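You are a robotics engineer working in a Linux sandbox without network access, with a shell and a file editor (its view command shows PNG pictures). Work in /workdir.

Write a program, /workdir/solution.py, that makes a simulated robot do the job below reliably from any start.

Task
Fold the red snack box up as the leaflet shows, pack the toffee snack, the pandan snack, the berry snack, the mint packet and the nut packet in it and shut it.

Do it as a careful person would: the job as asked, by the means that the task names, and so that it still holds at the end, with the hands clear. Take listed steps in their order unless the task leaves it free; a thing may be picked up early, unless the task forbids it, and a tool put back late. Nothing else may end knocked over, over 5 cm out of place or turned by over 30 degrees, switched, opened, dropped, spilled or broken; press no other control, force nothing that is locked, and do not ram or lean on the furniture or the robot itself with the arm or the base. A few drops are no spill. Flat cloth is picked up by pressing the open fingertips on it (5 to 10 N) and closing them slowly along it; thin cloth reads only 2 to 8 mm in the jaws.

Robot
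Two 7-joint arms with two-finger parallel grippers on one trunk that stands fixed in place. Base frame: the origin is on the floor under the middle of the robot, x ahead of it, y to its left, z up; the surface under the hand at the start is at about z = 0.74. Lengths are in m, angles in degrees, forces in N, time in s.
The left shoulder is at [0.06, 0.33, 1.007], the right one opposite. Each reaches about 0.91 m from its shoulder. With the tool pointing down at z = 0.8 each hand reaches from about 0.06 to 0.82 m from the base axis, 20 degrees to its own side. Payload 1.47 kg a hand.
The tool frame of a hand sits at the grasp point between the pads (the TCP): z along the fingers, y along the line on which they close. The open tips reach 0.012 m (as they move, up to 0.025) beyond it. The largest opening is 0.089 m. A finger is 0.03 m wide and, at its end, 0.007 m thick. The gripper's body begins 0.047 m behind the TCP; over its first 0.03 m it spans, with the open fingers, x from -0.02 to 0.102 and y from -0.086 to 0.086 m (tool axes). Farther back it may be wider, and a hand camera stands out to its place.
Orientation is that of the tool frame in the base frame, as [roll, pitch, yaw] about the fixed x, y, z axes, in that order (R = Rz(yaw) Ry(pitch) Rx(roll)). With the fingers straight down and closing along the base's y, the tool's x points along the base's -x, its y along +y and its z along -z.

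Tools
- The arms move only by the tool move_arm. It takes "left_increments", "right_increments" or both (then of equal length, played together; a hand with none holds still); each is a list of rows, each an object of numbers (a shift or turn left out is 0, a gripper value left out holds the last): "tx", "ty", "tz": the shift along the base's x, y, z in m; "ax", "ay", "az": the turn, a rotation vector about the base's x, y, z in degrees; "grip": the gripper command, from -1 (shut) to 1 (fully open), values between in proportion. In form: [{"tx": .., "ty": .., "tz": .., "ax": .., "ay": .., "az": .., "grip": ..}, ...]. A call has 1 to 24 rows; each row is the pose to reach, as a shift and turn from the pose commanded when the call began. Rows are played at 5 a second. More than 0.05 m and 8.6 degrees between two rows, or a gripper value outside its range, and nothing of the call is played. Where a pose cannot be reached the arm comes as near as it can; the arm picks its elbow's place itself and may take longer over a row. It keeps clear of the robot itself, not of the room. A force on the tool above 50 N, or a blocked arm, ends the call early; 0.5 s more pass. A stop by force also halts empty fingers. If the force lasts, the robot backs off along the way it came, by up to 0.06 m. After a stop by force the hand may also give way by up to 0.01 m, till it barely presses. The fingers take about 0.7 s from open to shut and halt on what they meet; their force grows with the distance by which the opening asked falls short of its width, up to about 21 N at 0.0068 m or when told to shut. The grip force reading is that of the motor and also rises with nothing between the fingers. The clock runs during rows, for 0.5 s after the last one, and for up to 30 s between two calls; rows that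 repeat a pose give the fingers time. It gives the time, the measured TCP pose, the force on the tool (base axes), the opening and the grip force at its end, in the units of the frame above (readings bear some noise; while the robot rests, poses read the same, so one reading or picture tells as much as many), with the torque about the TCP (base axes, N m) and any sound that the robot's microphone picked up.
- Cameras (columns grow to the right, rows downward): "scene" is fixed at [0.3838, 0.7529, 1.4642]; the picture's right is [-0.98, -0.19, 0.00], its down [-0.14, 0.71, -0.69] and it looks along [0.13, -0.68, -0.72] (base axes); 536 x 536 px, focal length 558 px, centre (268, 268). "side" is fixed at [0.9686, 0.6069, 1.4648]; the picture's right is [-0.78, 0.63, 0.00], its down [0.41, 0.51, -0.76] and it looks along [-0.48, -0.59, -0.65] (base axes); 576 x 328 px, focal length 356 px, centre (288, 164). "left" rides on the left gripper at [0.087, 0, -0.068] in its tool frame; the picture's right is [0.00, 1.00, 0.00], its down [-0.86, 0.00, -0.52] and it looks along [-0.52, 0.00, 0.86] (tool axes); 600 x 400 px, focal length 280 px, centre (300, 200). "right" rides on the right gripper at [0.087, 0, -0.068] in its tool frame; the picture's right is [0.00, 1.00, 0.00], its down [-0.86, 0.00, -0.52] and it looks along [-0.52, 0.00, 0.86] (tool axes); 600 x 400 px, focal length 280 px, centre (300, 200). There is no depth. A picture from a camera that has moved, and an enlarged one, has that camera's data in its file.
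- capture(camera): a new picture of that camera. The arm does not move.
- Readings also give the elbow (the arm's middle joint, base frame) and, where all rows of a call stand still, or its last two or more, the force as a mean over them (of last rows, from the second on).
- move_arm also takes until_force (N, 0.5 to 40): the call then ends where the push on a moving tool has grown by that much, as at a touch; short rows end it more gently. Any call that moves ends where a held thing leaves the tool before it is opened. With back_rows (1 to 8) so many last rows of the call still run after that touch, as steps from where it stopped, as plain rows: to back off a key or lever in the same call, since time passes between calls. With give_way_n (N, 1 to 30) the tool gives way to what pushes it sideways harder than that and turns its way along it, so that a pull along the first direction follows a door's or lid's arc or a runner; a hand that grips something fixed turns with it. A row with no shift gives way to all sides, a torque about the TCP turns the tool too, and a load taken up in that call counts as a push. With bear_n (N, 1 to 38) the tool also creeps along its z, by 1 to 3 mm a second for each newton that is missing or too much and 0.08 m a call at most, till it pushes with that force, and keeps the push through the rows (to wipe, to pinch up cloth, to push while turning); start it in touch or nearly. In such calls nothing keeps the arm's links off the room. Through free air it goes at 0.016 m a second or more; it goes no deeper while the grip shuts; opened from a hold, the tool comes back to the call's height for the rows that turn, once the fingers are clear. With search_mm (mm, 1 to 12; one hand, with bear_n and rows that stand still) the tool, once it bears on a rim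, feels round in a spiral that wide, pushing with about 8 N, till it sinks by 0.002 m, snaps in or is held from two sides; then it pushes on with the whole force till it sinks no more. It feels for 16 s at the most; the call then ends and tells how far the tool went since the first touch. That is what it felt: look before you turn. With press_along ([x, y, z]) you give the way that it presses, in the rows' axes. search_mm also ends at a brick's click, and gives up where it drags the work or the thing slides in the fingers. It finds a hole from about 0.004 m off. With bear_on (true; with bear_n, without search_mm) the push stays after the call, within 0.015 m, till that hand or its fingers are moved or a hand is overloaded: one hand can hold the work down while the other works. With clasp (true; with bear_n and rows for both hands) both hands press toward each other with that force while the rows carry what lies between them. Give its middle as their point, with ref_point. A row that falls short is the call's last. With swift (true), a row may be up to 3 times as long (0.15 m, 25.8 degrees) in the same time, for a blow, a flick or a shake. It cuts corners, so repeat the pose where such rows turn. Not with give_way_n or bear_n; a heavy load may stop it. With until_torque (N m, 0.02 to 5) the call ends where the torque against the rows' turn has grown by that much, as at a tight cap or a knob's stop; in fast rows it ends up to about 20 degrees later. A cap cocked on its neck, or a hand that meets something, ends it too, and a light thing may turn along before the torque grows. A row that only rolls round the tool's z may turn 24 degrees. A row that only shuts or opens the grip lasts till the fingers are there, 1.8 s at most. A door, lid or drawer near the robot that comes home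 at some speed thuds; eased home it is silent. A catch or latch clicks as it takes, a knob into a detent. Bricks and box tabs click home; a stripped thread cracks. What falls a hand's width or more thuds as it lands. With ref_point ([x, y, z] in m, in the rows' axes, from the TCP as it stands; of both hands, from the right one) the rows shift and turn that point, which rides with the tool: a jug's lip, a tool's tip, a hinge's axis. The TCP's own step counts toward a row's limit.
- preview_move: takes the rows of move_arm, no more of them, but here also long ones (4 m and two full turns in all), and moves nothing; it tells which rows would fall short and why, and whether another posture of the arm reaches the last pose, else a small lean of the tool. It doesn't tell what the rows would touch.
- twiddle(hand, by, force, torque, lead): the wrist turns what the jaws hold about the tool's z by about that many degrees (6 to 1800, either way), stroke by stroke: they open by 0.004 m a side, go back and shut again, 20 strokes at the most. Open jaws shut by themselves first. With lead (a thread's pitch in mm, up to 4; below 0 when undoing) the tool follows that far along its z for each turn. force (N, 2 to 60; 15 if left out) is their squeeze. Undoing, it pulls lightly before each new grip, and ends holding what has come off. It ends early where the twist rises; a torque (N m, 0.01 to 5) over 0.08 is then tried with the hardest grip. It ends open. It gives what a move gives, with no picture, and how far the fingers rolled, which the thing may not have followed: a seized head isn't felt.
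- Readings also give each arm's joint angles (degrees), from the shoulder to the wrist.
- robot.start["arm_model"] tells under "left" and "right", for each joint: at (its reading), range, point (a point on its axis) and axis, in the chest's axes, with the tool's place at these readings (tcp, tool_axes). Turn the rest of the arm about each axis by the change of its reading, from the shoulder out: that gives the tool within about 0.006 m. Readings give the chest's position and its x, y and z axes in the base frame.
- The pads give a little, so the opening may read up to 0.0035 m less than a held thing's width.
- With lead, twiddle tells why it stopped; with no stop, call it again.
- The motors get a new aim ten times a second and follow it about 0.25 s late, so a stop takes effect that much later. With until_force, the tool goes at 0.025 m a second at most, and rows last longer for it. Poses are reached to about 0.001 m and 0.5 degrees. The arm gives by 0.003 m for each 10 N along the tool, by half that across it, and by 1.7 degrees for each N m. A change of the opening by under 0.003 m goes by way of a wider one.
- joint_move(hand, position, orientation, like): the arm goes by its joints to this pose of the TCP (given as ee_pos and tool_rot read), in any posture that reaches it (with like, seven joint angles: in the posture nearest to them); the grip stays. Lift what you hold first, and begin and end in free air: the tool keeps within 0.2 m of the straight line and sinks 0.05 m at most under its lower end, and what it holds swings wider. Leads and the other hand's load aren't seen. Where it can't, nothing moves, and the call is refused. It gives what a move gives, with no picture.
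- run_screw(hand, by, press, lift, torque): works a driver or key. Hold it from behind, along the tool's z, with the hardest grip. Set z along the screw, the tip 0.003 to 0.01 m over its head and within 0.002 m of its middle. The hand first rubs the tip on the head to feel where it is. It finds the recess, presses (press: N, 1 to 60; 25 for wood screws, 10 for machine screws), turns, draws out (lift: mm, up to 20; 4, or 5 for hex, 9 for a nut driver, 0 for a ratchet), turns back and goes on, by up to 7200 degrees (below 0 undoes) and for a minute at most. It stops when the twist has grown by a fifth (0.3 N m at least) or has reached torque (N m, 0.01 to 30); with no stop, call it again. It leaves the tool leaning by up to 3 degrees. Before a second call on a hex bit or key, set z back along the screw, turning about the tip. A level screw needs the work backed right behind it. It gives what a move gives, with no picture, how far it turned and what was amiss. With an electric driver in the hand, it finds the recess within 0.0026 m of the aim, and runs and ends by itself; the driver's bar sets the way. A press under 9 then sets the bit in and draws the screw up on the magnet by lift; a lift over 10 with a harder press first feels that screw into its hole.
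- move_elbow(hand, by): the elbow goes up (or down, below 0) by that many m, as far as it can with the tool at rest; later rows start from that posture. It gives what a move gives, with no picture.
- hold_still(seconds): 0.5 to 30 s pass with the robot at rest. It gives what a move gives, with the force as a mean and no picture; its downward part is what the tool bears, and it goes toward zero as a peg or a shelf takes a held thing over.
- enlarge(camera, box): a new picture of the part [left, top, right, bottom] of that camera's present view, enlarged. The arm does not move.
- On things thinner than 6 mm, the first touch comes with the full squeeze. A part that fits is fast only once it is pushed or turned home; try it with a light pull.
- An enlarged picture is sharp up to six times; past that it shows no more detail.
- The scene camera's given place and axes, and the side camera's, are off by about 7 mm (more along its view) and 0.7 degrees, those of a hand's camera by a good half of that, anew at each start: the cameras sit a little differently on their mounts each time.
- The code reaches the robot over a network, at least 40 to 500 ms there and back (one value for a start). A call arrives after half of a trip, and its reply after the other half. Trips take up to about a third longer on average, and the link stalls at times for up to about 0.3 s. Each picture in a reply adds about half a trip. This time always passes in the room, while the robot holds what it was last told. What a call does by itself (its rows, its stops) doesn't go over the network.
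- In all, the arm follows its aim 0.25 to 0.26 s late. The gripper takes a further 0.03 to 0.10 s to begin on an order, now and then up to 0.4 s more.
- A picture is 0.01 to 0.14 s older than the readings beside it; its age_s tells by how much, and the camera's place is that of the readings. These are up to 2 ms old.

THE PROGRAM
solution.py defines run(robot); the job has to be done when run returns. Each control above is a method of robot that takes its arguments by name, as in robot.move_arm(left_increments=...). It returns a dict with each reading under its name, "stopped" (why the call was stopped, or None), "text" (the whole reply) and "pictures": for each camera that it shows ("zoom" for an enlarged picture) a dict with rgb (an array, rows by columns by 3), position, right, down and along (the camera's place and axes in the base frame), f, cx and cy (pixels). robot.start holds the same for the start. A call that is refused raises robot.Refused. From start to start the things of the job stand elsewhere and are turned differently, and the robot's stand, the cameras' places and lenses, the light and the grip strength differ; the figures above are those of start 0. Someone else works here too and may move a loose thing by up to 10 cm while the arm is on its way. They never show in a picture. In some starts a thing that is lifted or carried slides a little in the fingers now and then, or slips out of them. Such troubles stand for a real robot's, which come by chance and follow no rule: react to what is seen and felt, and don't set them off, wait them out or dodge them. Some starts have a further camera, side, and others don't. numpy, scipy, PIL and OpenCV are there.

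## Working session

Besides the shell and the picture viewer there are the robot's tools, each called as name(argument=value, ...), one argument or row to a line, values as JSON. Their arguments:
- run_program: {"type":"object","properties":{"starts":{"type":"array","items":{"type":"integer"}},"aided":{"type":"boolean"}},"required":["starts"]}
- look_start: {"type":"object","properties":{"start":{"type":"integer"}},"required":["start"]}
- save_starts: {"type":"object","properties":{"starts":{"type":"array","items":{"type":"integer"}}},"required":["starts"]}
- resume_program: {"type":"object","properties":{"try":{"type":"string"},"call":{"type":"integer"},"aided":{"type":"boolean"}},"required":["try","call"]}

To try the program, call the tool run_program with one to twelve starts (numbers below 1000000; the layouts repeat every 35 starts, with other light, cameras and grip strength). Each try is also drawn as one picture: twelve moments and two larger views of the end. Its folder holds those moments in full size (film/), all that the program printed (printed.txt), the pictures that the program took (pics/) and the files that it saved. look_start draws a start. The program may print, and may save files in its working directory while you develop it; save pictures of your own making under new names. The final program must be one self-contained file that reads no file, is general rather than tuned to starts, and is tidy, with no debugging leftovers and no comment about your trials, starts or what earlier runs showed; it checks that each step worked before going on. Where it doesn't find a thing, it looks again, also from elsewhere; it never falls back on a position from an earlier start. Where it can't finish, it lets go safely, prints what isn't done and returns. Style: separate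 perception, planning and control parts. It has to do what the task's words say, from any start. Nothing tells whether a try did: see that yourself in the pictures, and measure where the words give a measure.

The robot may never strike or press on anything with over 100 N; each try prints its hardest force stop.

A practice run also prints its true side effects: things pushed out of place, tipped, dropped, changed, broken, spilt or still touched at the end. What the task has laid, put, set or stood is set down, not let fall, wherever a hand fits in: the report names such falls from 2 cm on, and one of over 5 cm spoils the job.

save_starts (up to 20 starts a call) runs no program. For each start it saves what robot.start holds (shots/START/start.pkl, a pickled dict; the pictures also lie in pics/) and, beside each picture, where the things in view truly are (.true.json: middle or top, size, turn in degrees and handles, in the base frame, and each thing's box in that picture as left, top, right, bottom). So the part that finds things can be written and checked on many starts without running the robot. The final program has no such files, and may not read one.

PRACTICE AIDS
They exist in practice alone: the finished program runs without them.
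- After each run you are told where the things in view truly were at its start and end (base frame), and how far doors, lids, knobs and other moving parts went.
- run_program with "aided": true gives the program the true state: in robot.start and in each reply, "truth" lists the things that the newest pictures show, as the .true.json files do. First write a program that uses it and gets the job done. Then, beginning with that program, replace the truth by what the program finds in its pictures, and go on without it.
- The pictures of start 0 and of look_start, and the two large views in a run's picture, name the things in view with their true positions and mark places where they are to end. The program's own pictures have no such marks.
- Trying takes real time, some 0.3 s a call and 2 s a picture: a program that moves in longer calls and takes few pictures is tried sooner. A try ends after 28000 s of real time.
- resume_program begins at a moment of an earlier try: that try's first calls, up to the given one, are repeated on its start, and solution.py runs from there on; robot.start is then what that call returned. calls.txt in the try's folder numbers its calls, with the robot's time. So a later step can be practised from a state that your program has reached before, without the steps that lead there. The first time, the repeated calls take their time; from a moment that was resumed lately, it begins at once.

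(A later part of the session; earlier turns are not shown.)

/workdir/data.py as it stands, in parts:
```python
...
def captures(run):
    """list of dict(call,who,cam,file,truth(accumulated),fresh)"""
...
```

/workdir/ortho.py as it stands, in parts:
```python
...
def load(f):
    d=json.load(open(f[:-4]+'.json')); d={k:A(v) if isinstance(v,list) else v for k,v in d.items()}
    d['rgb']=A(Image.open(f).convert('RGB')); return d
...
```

```bash
cd /workdir && cat src/e_job.py
```

```text
# ----------------------------------------------------------------------------
# The job
# ----------------------------------------------------------------------------

class Job:
    def __init__(self, robot, eyes):
        self.arms = Arms(robot)
        self.eyes = eyes
        self.box = None
        self.snacks = {}

    def height(self, above):
        return TABLE + above

    def look(self, *hands):
        self.box = self.eyes.find_box(self.box, hands)

    # -- snacks --

    def park(self, *hands):
        self.arms.travel({hand: parking_pose(hand) for hand in hands}, self.height(0.2))

    def pick(self, name, height):
        """Take a snack, and tell with which hand."""
        arms = self.arms
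        for _ in range(6):
            snack = self.snacks[name]
            hand = nearer_hand(snack)
            grasp = grasping_pose(hand, snack)
            arms.travel({hand: grasp.shifted(UP * 0.06)}, self.height(height), {hand: snack.size[1] + 0.022})
            seen = self.snacks[name] = self.eyes.find_snack(snack, hand)
            if np.linalg.norm(seen.centre - snack.centre) > 0.03:
                continue
            if distance_from_shoulder(hand, seen.centre) > GRASP_REACH:
                self.draw_nearer(hand, seen)
                continue
            grasp = grasping_pose(hand, seen)
            arms.glide({hand: [grasp.shifted(UP * 0.025)]}, within=0.003)
            if not arms.play({hand: [grasp]}, 0.006):
                arms.stay(hand, 1, opening=seen.size[1] - 0.01)
                if abs(arms.opening(hand) - seen.size[1]) < 0.005:
                    return hand
            arms.move({hand: [(arms.aim[hand], seen.size[1] + 0.022), arms.aim[hand].shifted(UP * 0.06)]})
        raise Setback(f"the {name} cannot be grasped")

    def draw_nearer(self, hand, snack):
        arms = self.arms
        start, end = drawing_stroke(hand, snack)
        arms.glide({hand: [(start.shifted(UP * 0.04), 0.0), start.shifted(UP * 0.006)]})
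        arms.move({hand: [start.shifted(-UP * 0.003), end.shifted(-UP * 0.003)]}, 0.008)
        arms.move({hand: [end.shifted(UP * 0.04)]}, 0.02)
        self.snacks[snack.name] = replace(snack, centre=snack.centre + end.position - start.position)

    def put(self, hand, place, height):
        arms = self.arms
        pose = grasping_pose(hand, place)
        arms.travel({hand: pose.shifted(UP * 0.012)}, self.height(height), within=0.003)
        arms.move({hand: [pose.shifted(UP * 0.001)]}, 0.004)
        arms.stay(hand, 1, opening=place.size[1] + 0.01)
        arms.glide({hand: [arms.aim[hand].raised_to(self.height(CLEAR_HEIGHT))]})
        self.snacks[place.name] = self.eyes.find_snack(place, hand)

    def clear(self):
        """Set the snacks aside that lie where the blank is to be folded."""
        self.look()
        self.goal = working_place(self.box, self.edge, self.snacks.values())
        areas = busy_areas(self.box, self.goal)
        for name in list(self.snacks):
            snack = self.snacks[name]
            if not in_the_way(snack, self.box, self.goal, 0.008):
                continue
            hand = nearer_hand(snack)
            others = [each for each in self.snacks.values() if each is not snack]
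            place = next(filter(self.eyes.is_free, spare_places(hand, snack, areas, others, self.edge)), None)
            if place is None:
                raise Setback(f"there is no room for the {name}")
            self.park(other(hand))
            self.put(self.pick(name, CLEAR_HEIGHT), place, 0.035)

    def pack(self):
        self.park(*HANDS)
        self.look()
        busy = None
        for index, snack in enumerate(SNACKS):
            if busy not in (None, nearer_hand(self.snacks[snack.name])):
                self.park(busy)
            height = 0.21 if self.box.coordinates(self.snacks[snack.name].centre)[1] > 0 else CLEAR_HEIGHT
            busy = self.pick(snack.name, height)
            self.put(busy, packed_place(self.box, index), height)
        self.park(busy)

    # -- the blank --

    def slide_blank(self):
        """Drag the blank to the table's edge, stroke by stroke, since the fingertips slip on the card."""
        arms = self.arms
        self.look()
        goal = self.goal
        for _ in range(8):
            if blank_in_place(self.box, goal, self.edge):
                return
            strokes = dragging_strokes(self.box, goal)
            arms.travel({hand: path[0] for hand, path in strokes.items()},
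                        self.height(0.05), dict.fromkeys(HANDS, 0.0))
            arms.play({hand: path[1:] for hand, path in strokes.items()}, 0.007)
            arms.move({hand: [arms.aim[hand].shifted(UP * 0.06)] for hand in HANDS}, 0.02)
            for hand in HANDS:
                arms.sync(hand)
            self.look()
        raise Setback("the blank does not slide into place")

    def hold(self, holder, x, y, lean, opening, force, ready, near=False, height=CLEAR_HEIGHT):
        """Press the card down with one hand, with the other waiting at a pose."""
        worker = other(holder)
        pose = holding_pose(self.box, holder, x, y, lean, opening)
        if near:
            self.arms.glide({holder: [(pose.shifted(UP * 0.012), opening), pose.shifted(UP * 0.003)]})
            self.arms.glide({worker: [(Pose.at(self.box.place(0, 320, 85), self.box.heading(0, 1)), 0.0), ready]})
        else:
            self.arms.regroup({holder: pose.shifted(UP * 0.003), worker: ready}, self.height(height),
                              {holder: opening, worker: 0.0})
        self.arms.press(holder, force)
        self.look(worker)

    def scoop(self, hand, crease, radius, lean=10):
        """Raise a panel that overhangs the table's edge."""
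        path = scooping_path(crease, radius, lean)
        beside = path[0].shifted(crease.out * 0.024)
        self.arms.glide({hand: [beside.shifted(UP * 0.05)]})
        self.arms.glide({hand: [beside]}, 0.012, within=0.002)
        self.arms.move({hand: path}, 0.006)

    def prise(self, hand, crease, radius, force):
        """Raise a panel that lies on the table by the friction of a finger pushed against its edge."""
        arms = self.arms
        crease = self.meet_edge(hand, crease)
        start = crease.finger(crease.length - 0.0035, -0.002, -1)
        arms.move({hand: [start]})
        arms.move({hand: prising_path(crease, start, 35)}, bear_n=force, press_along=(-crease.out).tolist())
        arms.sync(hand)
        arms.move({hand: rearing_path(crease, radius)}, 0.005)

    def overfold(self, hand, crease, radius, first, last, leans):
        """Bend a panel past the upright, since the card springs back, and let it return."""
        arms = self.arms
        at = lambda angle: crease.on_face(angle, radius, np.interp(angle, [first, last], leans))
        arms.move({hand: [at(angle) for angle in steps(first, last, 6)]})
        arms.wait(4)
        arms.move({hand: [at(angle) for angle in steps(last, 95, 12)] + [crease.finger(0.035, radius, leans[0])]}, 0.015)
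        arms.glide({hand: [arms.aim[hand].raised_to(self.height(CLEAR_HEIGHT))]})

    def near_side(self):
        hand, holder = self.box.lid_hand, self.box.front_hand
        crease = lambda: Crease.of(self.box, "near side")
        self.hold(holder, 35, 0, 20, 0.0, 20, crease().finger(0.065, CLEAR_HEIGHT, 5))
        self.scoop(hand, crease(), 0.037)
        self.overfold(hand, crease(), 0.037, 80, 159, (12, 20))
        self.arms.unpress(holder)

    def far_side(self):
        hand, holder = self.box.front_hand, self.box.lid_hand
        crease = lambda: Crease.of(self.box, "far side")
        self.hold(holder, -12, 0, 20, 0.0, 28, crease().finger(0.06, CLEAR_HEIGHT))
        self.prise(hand, crease(), 0.04, 13)
        self.overfold(hand, crease(), 0.04, 80, 155, (0, 15))
        self.arms.unpress(holder)

    def ears(self, e, last):
        arms = self.arms
        hand, holder = (self.box.lid_hand, self.box.front_hand)[::e]
        self.hold(holder, 0, -50 * e, 12, 0.07, 25,
                  ear_path(self.box, -1, e, [-50])[0].raised_to(self.height(CLEAR_HEIGHT)))
        for s in (-1, 1):
            path = [eased(hand, pose) for pose in ear_path(self.box, s, e, [-65, *steps(-65, last, 10)])]
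            arms.travel({hand: path[0]}, self.height(0.08))
            arms.move({hand: path})
            arms.wait(3)
            arms.move({hand: [eased(hand, pose) for pose in ear_path(self.box, s, e, steps(last, 35, 15))]})
            arms.glide({hand: [arms.aim[hand].raised_to(self.height(0.08))]})
        arms.unpress(holder)

    def front_ears(self):
        self.ears(-1, 120)

    def back_ears(self):
        self.ears(1, 127)

    def front_up(self):
        arms = self.arms
        hand, holder = self.box.front_hand, self.box.lid_hand
        crease = lambda: Crease.of(self.box, "front wall", length=0.1115)
        self.hold(holder, 0, 35, 20, 0.0, 24, crease().finger(0.12, CLEAR_HEIGHT))
        self.hoist(hand, crease(), 80)

    def hoist(self, hand, crease, last):
        """Raise a long panel: by friction till it stands off the table by itself, then with a deeper hold."""
        arms = self.arms
        crease = self.meet_edge(hand, crease)
        path = hoisting_path(crease, arc_angles(crease, 0, 45), 0.002, 0.0045)
        for i in range(0, len(path), 6):
            arms.move({hand: path[i:i + 6]})
        arms.wait(1.5)
        first = math.degrees(0.019 / crease.length)
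        path = hoisting_path(crease, arc_angles(crease, first, last), 0.016, 0.0025)
        arms.move({hand: [*hoisting_path(crease, steps(45, 33, 3), 0.002, 0.002),
                          crease.finger(crease.length + 0.01, crease.length * sin(30)),
                          crease.finger(crease.length + 0.01, 0.01)]}, 0.02)
        arms.move({hand: [path[0].shifted(crease.out * 0.008), path[0]]}, 0.004)
        for i in range(0, len(path), 6):
            arms.move({hand: path[i:i + 6]})
        return path

    def front_over(self):
        arms, box = self.arms, self.box
        hand, holder = box.front_hand, box.lid_hand
        for pose in rolling_path(box):
            arms.move({hand: [pose]}, 0.005)
        if arms.force(hand) @ box.way(0, 1) < 1: raise Setback('missed')
        arms.move({hand: [locking_pose(box, -59, 71, 0)]})
        locked = any(self.press_home(hand, *manner) for manner in ((7, 14, ()), (10, 19, (56, 60, 64, 68)), (10, 23, (56, 60, 64, 68))))
        arms.move({hand: [locking_pose(box, -58, 65, 3), locking_pose(box, -45, 68, 0), locking_pose(box, -45, 128, 0)]}, 0.01)
        arms.unpress(holder)
        if not locked:
            raise Setback("the tabs do not click home")

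    def press_home(self, hand, lean, push, rising):
        """Keep the inner wall pushed against the ears and press the wall top down; tell whether the tabs click."""
        arms, box = self.arms, self.box
        clicks, y = arms.clicks, -68
        for z in (*rising, 61, 54, *range(48, 22, -3)):
            arms.move({hand: [locking_pose(box, y, z, lean)]}, 0.003)
            force = arms.force(hand)
            if force[2] > 35 or (force[2] > 29 and arms.clicks > clicks):
                break
            y -= np.clip((push - force @ box.way(0, 1)) / 2, -2, 4)
        return arms.clicks > clicks

    def back_wall(self):
        """Fold the back wall's crease by holding that wall down and tipping the tray up against it."""
        arms, box = self.arms, self.box
        hand, holder = box.front_hand, box.lid_hand
        crease = lambda: Crease(self.box.place(0, 81.5), self.box.way(0, -1), 0.1645)
        holding = Pose.at(box.place(0, 107, 6.7), box.heading(1, 0), box.way(0, 1) * 35)
        arms.regroup({holder: holding.shifted(UP * 0.003), hand: crease().finger(0.175, CLEAR_HEIGHT, 8)},
                     self.height(CLEAR_HEIGHT), dict.fromkeys(HANDS, 0.0))
        arms.press(holder, 22)
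        self.look(hand)
        path = tipping_path(crease(), [0, 1, 2.5, *steps(2.5, 86, 3)], 0.006)
        arms.glide({hand: [path[0].shifted(crease().out * 0.014)]}, within=0.002)
        arms.move({hand: path[:1]}, 0.002)
        arms.move({hand: path})
        arms.wait(5)
        arms.move({hand: [*path[:12:-2], *tipping_path(crease(), [42], -0.03)]})
        arms.glide({hand: [arms.aim[hand].raised_to(self.height(0.2))]})
        arms.unpress(holder, 0.005)
        arms.glide({holder: [arms.aim[holder].shifted(box.way(0, 0.1, 0.1))]})
        self.look(hand)

    def meet_edge(self, hand, crease):
        """Feel along the table for a flat panel's edge, and correct the places of the box and the crease by it."""
        arms = self.arms
        at = lambda beyond, height: crease.finger(crease.length + beyond, height, -1)
        arms.glide({hand: [at(0.008, 0.02), at(0.008, 0.003)]}, within=0.002)
        arms.sync(hand)
        arms.move({hand: [at(0.008, -0.002)]}, 0.0012)
        for depth in (0.004, 0.0065, 0.009, 0.0115):
            arms.move({hand: [at(-depth, -0.002)]}, 0.0012)
            out, _ = crease.coordinates(arms.pose(hand))
            if arms.force(hand) @ crease.out > 4.5 + 0.6 * max(3.0, arms.force(hand)[2]):
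                error = crease.out * (out + 0.001 - crease.length)
                self.box = replace(self.box, centre=self.box.centre + error)
                return replace(crease, origin=crease.origin + error)
        raise Setback("the finger does not find the card's edge")

    def far_wing(self):
        hand, holder = self.box.lid_hand, self.box.front_hand
        crease = lambda: Crease.of(self.box, "far wing")
        self.hold(holder, -15, 220, 20, 0.0, 28, crease().finger(0.052, CLEAR_HEIGHT), height=0.19)
        self.prise(hand, crease(), 0.034, 14)
        self.overfold(hand, crease(), 0.034, 80, 160, (0, 10))
        self.arms.unpress(holder, 0.01)

    def flap(self):
        hand, holder = self.box.lid_hand, self.box.front_hand
        crease = lambda: Crease.of(self.box, "flap")
        self.hold(holder, 0, 190, 20, 0.0, 28, crease().finger(0.053, CLEAR_HEIGHT), True)
        self.prise(hand, crease(), 0.034, 16)
        self.overfold(hand, crease(), 0.034, 80, 120, (0, 0))
        self.arms.unpress(holder, 0.01)

    def near_wing(self):
        hand, holder = self.box.front_hand, self.box.lid_hand
        crease = lambda: Crease.of(self.box, "near wing")
        self.hold(holder, 30, 220, 20, 0.0, 20, crease().finger(0.06, CLEAR_HEIGHT, 5), height=0.19)
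        self.scoop(hand, crease(), 0.032)
        self.overfold(hand, crease(), 0.032, 80, 168, (12, 20))
        self.arms.unpress(holder, 0.01)

    def stand_up(self):
        arms, box = self.arms, self.box
        hand = box.front_hand
        at = lambda y, z: Pose.at(box.place(0, y, z), box.heading(0, -1))
        self.park(box.lid_hand)
        arms.glide({hand: [at(75, 100)]}, 0.015)
        arms.move({hand: [at(-50, 95)]}, 0.005)
        arms.wait(1)
        self.look(hand)

    def shut(self):
        arms = self.arms
        self.look()
        box = self.box
        hand, holder = box.lid_hand, box.front_hand
        path = rearing_lid_path(box, box.folds["back wall"]) + shutting_path(box, 90, 150)
        out = box.way(0, -1)
        holding = Pose.at(box.place(0, -83, 54.5), azimuth(out), out * 20)
        arms.regroup({holder: holding.shifted(UP * 0.003), hand: path[0].shifted(box.way(0, 0.03))}, self.height(0.22),
                     dict.fromkeys(HANDS, 0.0))
        arms.press(holder, 12)
        for i in range(0, len(path), 4):
            arms.move({hand: path[i:i + 4]})
        arms.unpress(holder, 0.01)
        tuck = lambda y, z: Pose.at(box.place(0, y, z), azimuth(out), out * 12, BACK_CORNER)
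        arms.glide({holder: [tuck(-110, 75)]})
        arms.move({hand: shutting_path(box, 150, 160)}, 0.005)
        self.look(holder)
        for y, z in ((-85, 68), (-75, 65), (-66, 64)):
            arms.move({holder: [tuck(y, z)]}, 0.004)
        self.look(holder)
        arms.move({hand: shutting_path(box, 160, 165)}, 0.003)
        arms.move({hand: shutting_path(box, 165, 169)}, 0.003)
        arms.move({holder: [tuck(-110, 75)]}, 0.006)
        self.look(holder)
        arms.glide({holder: [tuck(-150, 110)]})
        for first in (169, 173, 177, 180, 183):
            arms.move({hand: shutting_path(box, first, first + 4)}, 0.003)
            if arms.force(hand)[2] > 6: break
        for k in range(3):
            arms.wait(2)
            low = arms.aim[hand]
            arms.unpress(hand, 0.008)
            arms.nudge(hand, UP * 0.008)
            arms.wait(4)
            if self.eyes.spy.truth["lid"]["now"] > 88: break
            arms.move({hand: [low.shifted(-UP * 0.004)]}, 0.003)
            arms.nudge(hand, out * (0.004, -0.006, 0)[k], 0.002)
        self.look(holder)
        arms.move({hand: [arms.aim[hand].shifted(UP * 0.12)]}, 0.01)
        arms.wait(20)

    PHASES = ("clear slide_blank near_side far_side front_ears back_ears front_up front_over back_wall "
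              "near_wing far_wing flap stand_up pack shut").split()
```

```bash
cd /workdir; cat data.py ortho.py lib.py sheet.py sm.py; ls runs | tail -30; ls shots/3 shots/3/pics; cat shots/3/pics/*scene.true.json | head -c 2500
```

```text
import glob,json,re,pickle,numpy as np
from ortho import load,truth as truth0
def captures(run):
    """list of dict(call,who,cam,file,truth(accumulated),fresh)"""
    d=glob.glob(f'/workdir/runs/{int(run.split(":")[0]):03d}_start{run.split(":")[1]}')[0]
    T=truth0(int(run.split(':')[1])%35); out=[]
    files=[f for f in sorted(glob.glob(d+'/pics/*.png'),key=lambda f:int(f.split('/')[-1].split('_')[0])) if not f.split('/')[-1].startswith('000')]
    lines={int(l.split()[0]):l for l in open(d+'/trace.txt') if l[0].isdigit()}
    ph={}; cur=[]
    for l in open(d+'/trace.txt'):
        if l[0].isdigit(): cur.append(int(l.split()[0]))
        elif l.startswith('=='): ph.update({c:l.split()[1] for c in cur}); cur=[]
    for f,l in zip(files,open(d+'/truth.jsonl')):
        c,t=json.loads(l); fresh={x['name'].replace('red snack box ',''):x for x in t or []}; T={**T,**fresh}
        out.append(dict(call=c,who=lines[c].split()[1],phase=ph.get(c,'?'),cam=f.split('_')[-1][:-4],file=f,truth=T,fresh=fresh))
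    return out
import json,pickle,numpy as np,cv2
from lib import *
from PIL import Image
def load(f):
    d=json.load(open(f[:-4]+'.json')); d={k:A(v) if isinstance(v,list) else v for k,v in d.items()}
    d['rgb']=A(Image.open(f).convert('RGB')); return d
def ortho(pic,c,yaw,xr,yr,res,z=0.7415):
    xs=np.arange(xr[0],xr[1],res); ys=np.arange(yr[0],yr[1],res)
    X,Y=np.meshgrid(xs,ys,indexing='ij')   # rows: x, cols: y
    R=rv([0,0,yaw]); P=np.stack([X,Y,0*X],-1).reshape(-1,3)@R.T+A([c[0],c[1],z])
    uv=project(pic,P).reshape(*X.shape,2).astype(np.float32)-0.5
    return cv2.remap(pic['rgb'],uv[...,0],uv[...,1],cv2.INTER_LINEAR)
def truth(s):
    import glob
    th={}
    for f in glob.glob(f'/workdir/shots/{s}/pics/*.true.json'):
        for t in json.load(open(f))['things']: th[t['name'].replace('red snack box ','')]=t
    return th
if __name__=='__main__':
    im=np.zeros((7*250,5*350,3),np.uint8)
    for s in range(35):
        d=pickle.load(open(f'shots/{s}/start.pkl','rb')); b=truth(s)['red snack box']
        o=ortho(d['pictures']['scene'],[0,0],0,(0.2,1.2),(-0.7,0.7),0.004)[:250,:350].copy()
        for x in range(0,250,25): o[x,::10]=255
        cv2.putText(o,str(s),(5,20),0,0.7,(255,255,0),2)
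        im[(s//5)*250:(s//5+1)*250,(s%5)*350:(s%5+1)*350]=o
    Image.fromarray(im).save('pics/a.jpg',quality=88)
import numpy as np, math
from scipy.spatial.transform import Rotation as Rot
A=np.array
def rpy(v): return Rot.from_euler('xyz',v,degrees=True).as_matrix()
def rv(v): return Rot.from_rotvec(v,degrees=True).as_matrix()
def unit(v): v=A(v,float); return v/np.linalg.norm(v)
def frame(z,x=None,y=None):
    z=unit(z)
    if x is not None:
        x=A(x,float); x=unit(x-z*(x@z)); y=np.cross(z,x)
    else:
        y=A(y,float); y=unit(y-z*(y@z)); x=np.cross(y,z)
    return np.column_stack([x,y,z])
DOWN=frame([0,0,-1],x=[-1,0,0])
class Bot:
    def __init__(s,robot):
        s.r=robot; s.last=robot.start; s.cmd={}; s.truth={}; s.take(robot.start)
        for h in('left','right'): s.sync(h)
    def take(s,r):
        if 'left_ee_pos' in r: s.last=r
        for t in r.get('truth',[]) or []: s.truth[t['name'].replace('red snack box ','')]=t
        return r
    def sync(s,h): s.cmd[h]=(A(s.last[h+'_ee_pos']),rpy(s.last[h+'_tool_rot']))
    def pose(s,h): return A(s.last[h+'_ee_pos']),rpy(s.last[h+'_tool_rot'])
    def force(s,h): return A(s.last[h+'_wrist_force'])
    def play(s,paths,step=0.04,turn=7.5,**kw):
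        """paths: hand -> list of (pos,R,grip) of equal length; played in sync"""
        hs=list(paths); n=len(paths[hs[0]]); rows={h:[] for h in hs}
        prev={h:s.cmd[h] for h in hs}
        for i in range(n):
            k=1
            for h in hs:
                p,R,g=paths[h][i]; p0,R0=prev[h]
                k=max(k,math.ceil(np.linalg.norm(p-p0)/step),math.ceil(np.degrees(Rot.from_matrix(R@R0.T).magnitude())/turn))
            for h in hs:
                p,R,g=paths[h][i]; p0,R0=prev[h]; w=Rot.from_matrix(R@R0.T).as_rotvec()
                for j in range(1,k+1): rows[h].append((p0+(p-p0)*j/k,Rot.from_rotvec(w*j/k).as_matrix()@R0,g))
                prev[h]=(p,R)
        N=len(rows[hs[0]])
        for a in range(0,N,24):
            args={}
            for h in hs:
                p0,R0=s.cmd[h]; L=[]
                for p,R,g in rows[h][a:a+24]:
                    d=p-p0; w=Rot.from_matrix(R@R0.T).as_rotvec(degrees=True)
                    row=dict(zip(('tx','ty','tz','ax','ay','az'),map(float,[*d,*w])))
                    if g is not None: row['grip']=float(g)
                    L.append(row)
                args[h+'_increments']=L
            r=s.take(s.r.move_arm(**args,**kw))
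            for h in hs:
                s.cmd[h]=rows[h][min(a+24,N)-1][:2]
                if r['stopped'] or np.linalg.norm(s.pose(h)[0]-s.cmd[h][0])>0.01:
                    print('  !',h,str(r['stopped'])[:70],'off',np.round(s.pose(h)[0]-s.cmd[h][0],4)); s.sync(h)
            if r['stopped']: break
        return r
    def go(s,h,p,R=None,g=None,**kw):
        return s.play({h:[(A(p,float),s.cmd[h][1] if R is None else R,g)]},**kw)
def gw(w): return w/0.089*2-1
def project(pic,P):
    d=np.atleast_2d(P)-pic['position']; z=d@pic['along']
    return np.column_stack([pic['cx']+pic['f']*(d@pic['right'])/z,pic['cy']+pic['f']*(d@pic['down'])/z])
def zoom(b,cam,P,half):
    pic=b.r.start['pictures'].get(cam) if not hasattr(b,'cams') else b.cams[cam]
    u,v=project(pic,P)[0]; H,W=pic['rgb'].shape[:2]
    hw=half*W/H
    u=min(max(u,hw),W-hw); v=min(max(v,half),H-half)
    return b.take(b.r.enlarge(camera=cam,box=[int(u-hw),int(v-half),int(u+hw),int(v+half)]))
def tip(w): return 0.012-0.042+math.sqrt(0.055**2-(w/2-0.009)**2)
class Arm:
    def __init__(s,start,h):
        m=start['arm_model'][h]; c=A(start['chest position']); s.q0=A(m['at']); s.lim=A(m['range'])
        s.pt=A(m['point'])+c; s.ax=A([unit(a) for a in m['axis']]); s.p0=A(m['tcp'])+c
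        s.R0=Rot.from_matrix(A(m['tool_axes']).T).as_matrix()
        s.K=[A([[0,-a[2],a[1]],[a[2],0,-a[0]],[-a[1],a[0],0]]) for a in s.ax]
    def fk(s,q):
        R=np.eye(3); t=np.zeros(3); P=[];X=[]
        for i,d in enumerate(np.radians(q-s.q0)):
            P.append(R@s.pt[i]+t); X.append(R@s.ax[i])
            Ri=np.eye(3)+math.sin(d)*s.K[i]+(1-math.cos(d))*s.K[i]@s.K[i]
            t=t+R@(s.pt[i]-Ri@s.pt[i]); R=R@Ri
        return R@s.p0+t,R@s.R0,A(P),A(X)
    def ik(s,p,R,q=None,n=80):
        if q is None:
            az=np.degrees(math.atan2(p[1]-s.pt[0][1],p[0]-s.pt[0][0]))*s.ax[0][2]
            best=None
            for j7 in(-120,0,120):
                r=s.ik(p,R,A([az,20,0,90,0,70,j7],float))
                if best is None or r[1]+1e-6*abs(r[0][6])<best[1]+1e-6*abs(best[0][6]): best=r
            return best
        q=A(q,float)
        for it in range(n):
            pp,RR,P,X=s.fk(q); e=np.r_[p-pp,0.3*Rot.from_matrix(R@RR.T).as_rotvec()]
            J=np.vstack([np.cross(X,pp-P).T,0.3*X.T]); Ji=J.T@np.linalg.inv(J@J.T+1e-4*np.eye(6))
            z=np.zeros(7); z[2]=-0.3*np.radians(q[2])*(it<n-15)
            d=Ji@e+z-Ji@(J@z); d*=min(1,0.3/np.abs(d).max()) if np.abs(d).max()>0 else 1
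            q=np.clip(q+np.degrees(d),s.lim[:,0]+3,s.lim[:,1]-3)
        return q,np.linalg.norm(e)
def jump(b,h,p,R):
    if not hasattr(b,'arms'): b.arms={k:Arm(b.r.start,k) for k in('left','right')}
    q,e=b.arms[h].ik(A(p),R)
    r=b.take(b.r.joint_move(hand=h,position=[float(x) for x in p],orientation=[float(x) for x in Rot.from_matrix(R).as_euler('xyz',degrees=True)],like=[float(x) for x in q]))
    b.sync(h)
    return r
def angles(b,r=None):
    T=r['truth'] if r else b.truth.values()
    return ' '.join(f"{''.join(w[0] for w in t['name'].split()[3:])}={t['now']:.1f}" for t in T if 'now' in t and abs(t['now'])>1.5)
def boxpose(b):
    t=b.truth['red snack box']; return A(t['centre'][:2]+[0.74]),rv([0,0,t['yaw']])
def st(b,h):
    L=b.last; return f"{h[0]} p{np.round(b.pose(h)[0]*1000,1)} f{L[h+'_wrist_force']} w{L[h+'_grip_width']}"
def still(b,h,n=3,**kw): return b.play({h:[(*b.cmd[h],None)]*n},**kw)
def creep(b,h,p,R=None,n=3,**kw):
    R=b.cmd[h][1] if R is None else R
    return b.play({h:[(A(p),R,None)]*n},**kw)
import sys,glob
import os
if os.path.exists("/workdir/pics/a.jpg"): os.remove("/workdir/pics/a.jpg")
from PIL import Image,ImageDraw
# sheet.py cols scale files...
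cols=int(sys.argv[1]); sc=float(sys.argv[2]); fs=sys.argv[3:]
ims=[Image.open(f).convert('RGB') for f in fs]
ims=[i.resize((int(i.width*sc),int(i.height*sc)),Image.LANCZOS) for i in ims]
w=max(i.width for i in ims); h=max(i.height for i in ims)
im=Image.new('RGB',(w*cols,h*((len(ims)+cols-1)//cols)))
for k,(i,f) in enumerate(zip(ims,fs)):
    ImageDraw.Draw(i).text((3,3),f.split('/')[-1][:-4],fill='yellow'); im.paste(i,((k%cols)*w,(k//cols)*h))
im.save('/workdir/pics/a.jpg',quality=90); print(im.size)
import sys,glob,re
n=sys.argv[1] if len(sys.argv)>1 else sorted(glob.glob('/workdir/runs/*_start*'))[-1].split('/')[-1][:3]
for d in sorted(glob.glob(f'/workdir/runs/{int(n):03d}_*')):
    print('#',d.split('/')[-1]); L=open(d+'/trace.txt').read().splitlines(); prev={}; out=[]
    for i,l in enumerate(L):
        if l.startswith('=='):
            w=l.split(); cur=dict(x.split('=') for x in w[2:]); t=[m for m in (re.search(r' t(\d+) ',x) for x in L[:i]) if m]
            out.append(f"{w[1]}@{t[-1].group(1) if t else 0}"+''.join(f' {k}{v}' for k,v in cur.items() if abs(float(v)-float(prev.get(k,0)))>2)); prev=cur
        elif 'SETBACK' in l or ('STOP' in l and 'held thing' not in l) or 'out of reach' in l or 'heard' in l: out.append('\n   !'+re.sub(r' [LR]\([^)]*\)(w\d+)?','',l)[:170]+'\n')
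    print(' | '.join(out))
    q=[l.split()[0] for l in L if re.search(r' [lr]q\[',l)]
    if q: print('  posture flags at calls',q[0],'..',q[-1],len(q))
053_start18
053_start3
054_start0
054_start1
054_start12
054_start16
054_start2
054_start3
055_start0
055_start1
055_start16
055_start3
055_start33
056_start0
056_start1
056_start3
056_start33
056_start4
057_start0
057_start3
057_start33
057_start4
058_start0
058_start3
058_start33
058_start4
059_start0
059_start3
059_start33
059_start4
shots/3:
pics
start.pkl

shots/3/pics:
000_left.json
000_left.png
000_left.true.json
000_right.json
000_right.png
000_right.true.json
000_scene.json
000_scene.png
000_scene.true.json
000_side.json
000_side.png
000_side.true.json
{"time_s": 0.0, "things": [{"name": "red snack box", "centre": [0.57, -0.011, 0.741], "size": [0.183, 0.163, 0.003], "yaw": 8.0, "tilt": 0, "foot_top_z": [0.74, 0.743], "box": [231, 224, 354, 291]}, {"name": "toffee snack", "centre": [0.435, -0.213, 0.749], "size": [0.1, 0.038, 0.018], "yaw": -6.0, "tilt": 0, "foot_top_z": [0.74, 0.758], "box": [379, 216, 431, 240]}, {"name": "red snack box inside", "top": [0.57, -0.009, 0.743], "size": [0.156, 0.126], "yaw": 8.0}, {"name": "pandan snack", "centre": [0.514, -0.358, 0.749], "size": [0.1, 0.038, 0.018], "yaw": -91.0, "tilt": 0, "foot_top_z": [0.74, 0.758], "box": [384, 178, 419, 200]}, {"name": "berry snack", "centre": [0.667, -0.256, 0.749], "size": [0.1, 0.038, 0.018], "yaw": 157.0, "tilt": 0, "foot_top_z": [0.74, 0.758], "box": [303, 177, 338, 200]}, {"name": "mint packet", "centre": [0.499, 0.465, 0.749], "size": [0.04, 0.055, 0.018], "yaw": 154.0, "tilt": 0, "foot_top_z": [0.74, 0.758], "box": [129, 399, 176, 439]}, {"name": "nut packet", "centre": [0.58, 0.44, 0.75], "size": [0.04, 0.055, 0.02], "yaw": 95.0,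 "tilt": 0, "foot_top_z": [0.74, 0.76], "box": [100, 367, 147, 405]}, {"name": "red snack box left front ear", "centre": [0.469, -0.134, 0.741], "handles": [[0.483, -0.155, 0.741]], "moves": "turns", "axis": [-0.99, -0.15, 0.0], "pivot": [0.464, -0.105, 0.741], "now": -0.0, "shut_open": [90.0, 0.0], "box": [355, 232, 385, 253]}, {"name": "red snack box left lid wing", "centre": [0.432, 0.186, 0.741], "handles": [[0.414, 0.196, 0.741]], "moves": "turns", "axis": [-0.15, 0.99, 0.0], "pivot": [0.453, 0.186, 0.741], "now": 0.0, "shut_open": [90.0, 0.0], "box": [270, 308, 318, 359]}, {"name": "red snack box left back ear", "centre": [0.437, 0.079, 0.741], "handles": [[0.445, 0.102, 0.741]], "moves": "turns", "axis": [0.99, 0.15, 0.0], "pivot": [0.441, 0.049, 0.741], "now": 0.0, "shut_open": [90.0, 0.0], "box": [310, 290, 348, 315]}, {"name": "red snack box left side", "centre": [0.453, -0.028, 0.741], "moves": "turns", "axis": [-0.15, 0.99, 0.0], "pivot": [0.479, -0.024, 0.741], "now": 0.0, "shut_open": [90.0, 0.0], "box": [322, 247, 379, 298]}, {"name": "red snack box wall top", "centre": [0.59, -0.147, 0.741], "moves": "turns", "axis": [-0.99, -0.15, 0.0], "pivot": [0.59, -0.144, 0.741], "now": -0.0, "shut_open": [90.0, 0.0], "box": [282, 212, 363, 233]}, {"name": "red snack box inner wall", "centre": [0.595, -0.176, 0.741], "handles": [[0.597, -0.194, 0.741]], "moves": "turns", "axis": [-0.99, -0.15, 
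```

View /workdir/start0/pics/000_scene.png

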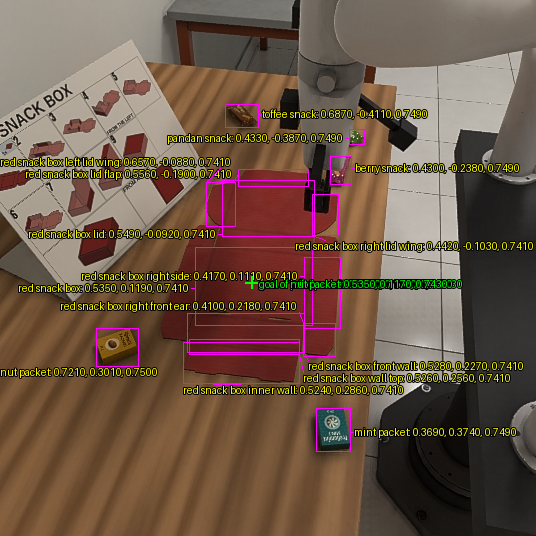

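```bash
cd /workdir && python sheet.py 6 0.5 $(for i in $(seq 0 17); do echo shots/$i/pics/000_scene.png; done)
```

```text
(1608, 804)
```

View /workdir/pics/a.jpg

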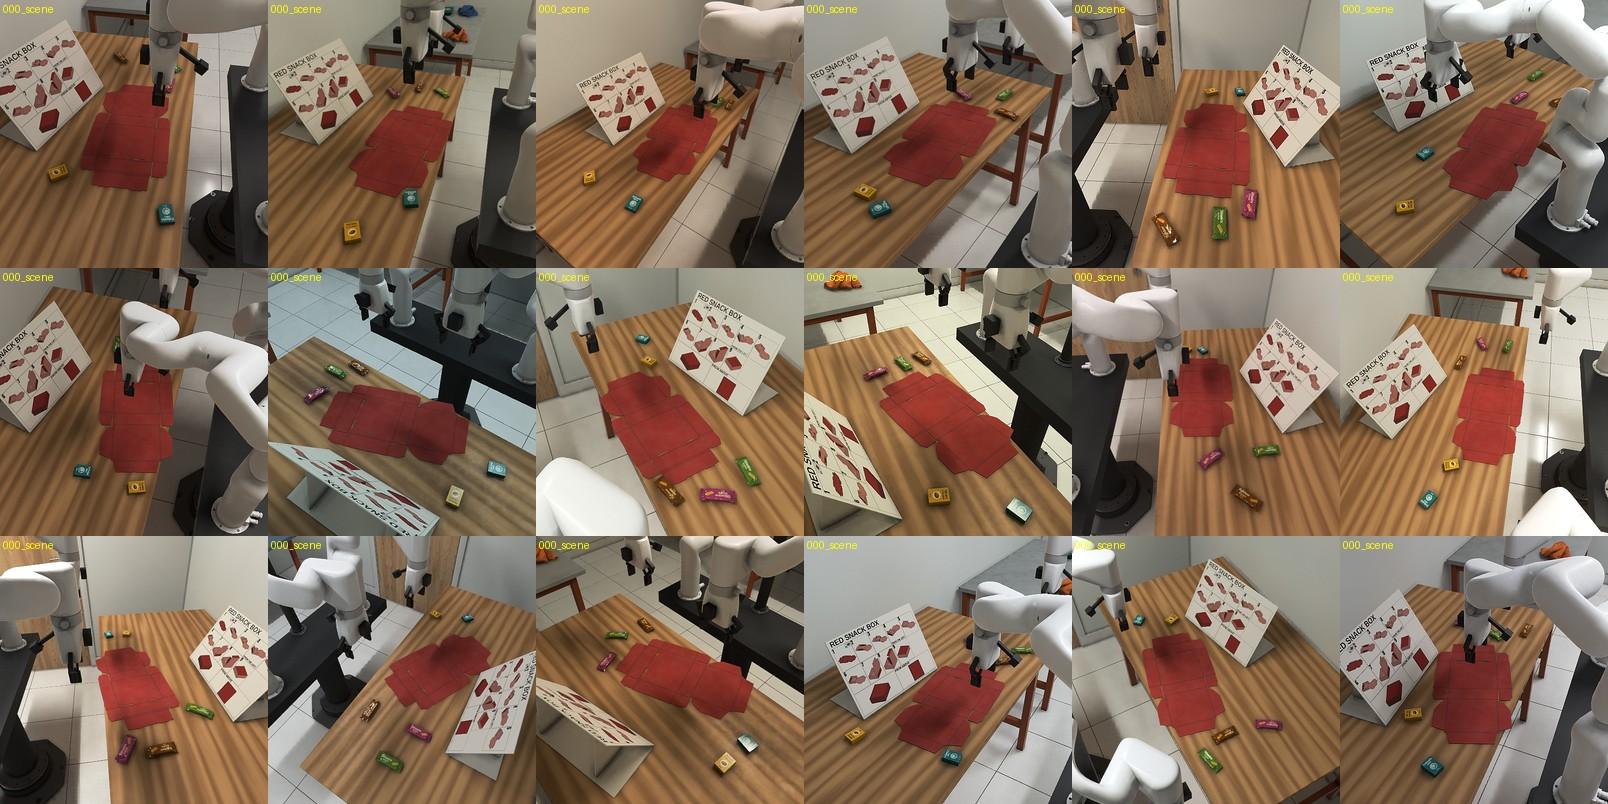

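```bash
cd /workdir && python -c "
import data
C=data.captures('57:3')
for c in C: print(c['call'],c['phase'],c['who'],c['cam'],c['file'].split('/')[-1])
" | column -c 200; python sheet.py 4 0.62 $(python -c "
import data
C=data.captures('57:3')
print(' '.join(c['file'] for c in C if c['cam']!='scene'))" | cut -d' ' -f1-20)
```

```text
(1488, 1240)bash: column: command not found
Exception ignored on flushing sys.stdout:
BrokenPipeError: [Errno 32] Broken pipe
```

View /workdir/pics/a.jpg

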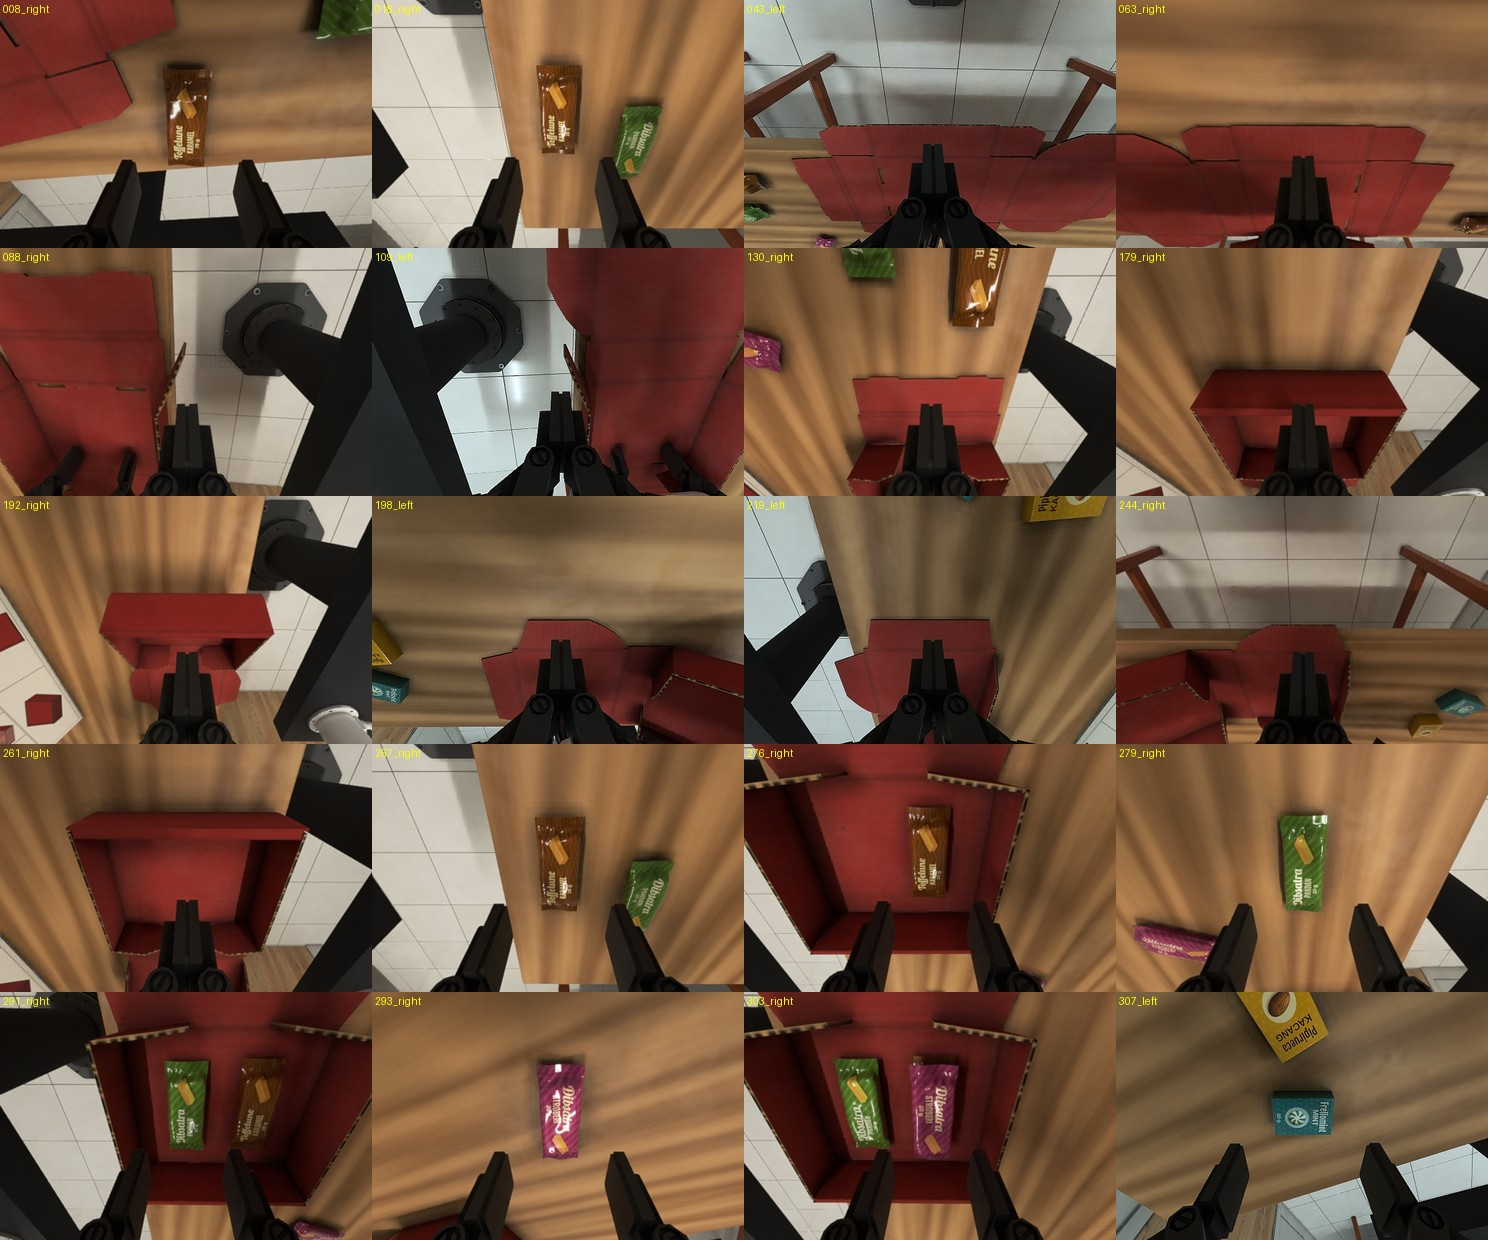

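```bash
cd /workdir
cat > t.py <<'E'
import data,cv2,numpy as np,glob,pickle
from ortho import load
def chroma(rgb):
    f=np.log(cv2.GaussianBlur(rgb.astype(np.float32),(0,0),1.0)+6)
    return f[...,0]-f[...,1],f[...,1]-f[...,2],f[...,1]
for run in('57:3','57:0','57:33','57:4','54:12'):
    out={}
    for c in data.captures(run):
        u,v,g=chroma(load(c['file'])['rgb'])
        w=(u>.05)&(u<.5)&(v>.18)&(v<.62); k=(u>.6)&(v<.3)&(v>-.1)
        if w.mean()>.05 and k.mean()>.03: out.setdefault(c['cam'],[]).append([np.median(u[w]),np.median(v[w]),np.median(g[w]),np.median(u[k]),np.median(v[k])])
    for cam,a in out.items():
        a=np.array(a); print(run,cam,len(a),'min',a.min(0).round(2),'max',a.max(0).round(2))
E
python t.py
```

```text
57:3 scene 19 min [0.3  0.41 4.41 0.91 0.11] max [0.31 0.42 4.56 1.06 0.16]
57:3 right 12 min [0.29 0.38 4.31 0.93 0.15] max [0.33 0.44 4.68 1.16 0.22]
57:3 left 6 min [0.21 0.35 4.48 0.81 0.09] max [0.23 0.38 4.63 1.06 0.13]
57:0 scene 14 min [0.31 0.4  4.43 0.92 0.12] max [0.32 0.41 4.55 1.05 0.15]
57:0 right 9 min [0.26 0.33 4.34 0.88 0.07] max [0.29 0.38 4.58 1.08 0.11]
57:0 left 11 min [0.29 0.36 4.41 0.9  0.09] max [0.31 0.39 4.6  1.2  0.23]
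57:33 scene 13 min [0.31 0.4  4.45 0.93 0.11] max [0.32 0.41 4.56 0.95 0.13]
57:33 left 6 min [0.29 0.41 4.4  0.9  0.14] max [0.3  0.44 4.65 1.13 0.18]
57:33 right 12 min [0.28 0.41 4.27 0.89 0.13] max [0.3  0.43 4.68 1.22 0.22]
57:4 scene 17 min [0.32 0.43 4.69 0.92 0.14] max [0.33 0.44 4.78 1.03 0.17]
57:4 right 14 min [0.26 0.37 4.39 0.88 0.12] max [0.29 0.43 4.76 1.12 0.19]
57:4 left 6 min [0.28 0.38 4.55 0.88 0.12] max [0.29 0.41 4.73 1.11 0.17]
54:12 scene 14 min [0.31 0.41 4.75 0.91 0.12] max [0.31 0.42 4.83 0.99 0.13]
54:12 right 12 min [0.3  0.33 4.43 0.94 0.11] max [0.35 0.42 4.92 1.08 0.13]
54:12 left 6 min [0.32 0.41 4.62 0.92 0.13] max [0.34 0.44 4.74 1.06 0.16]
```

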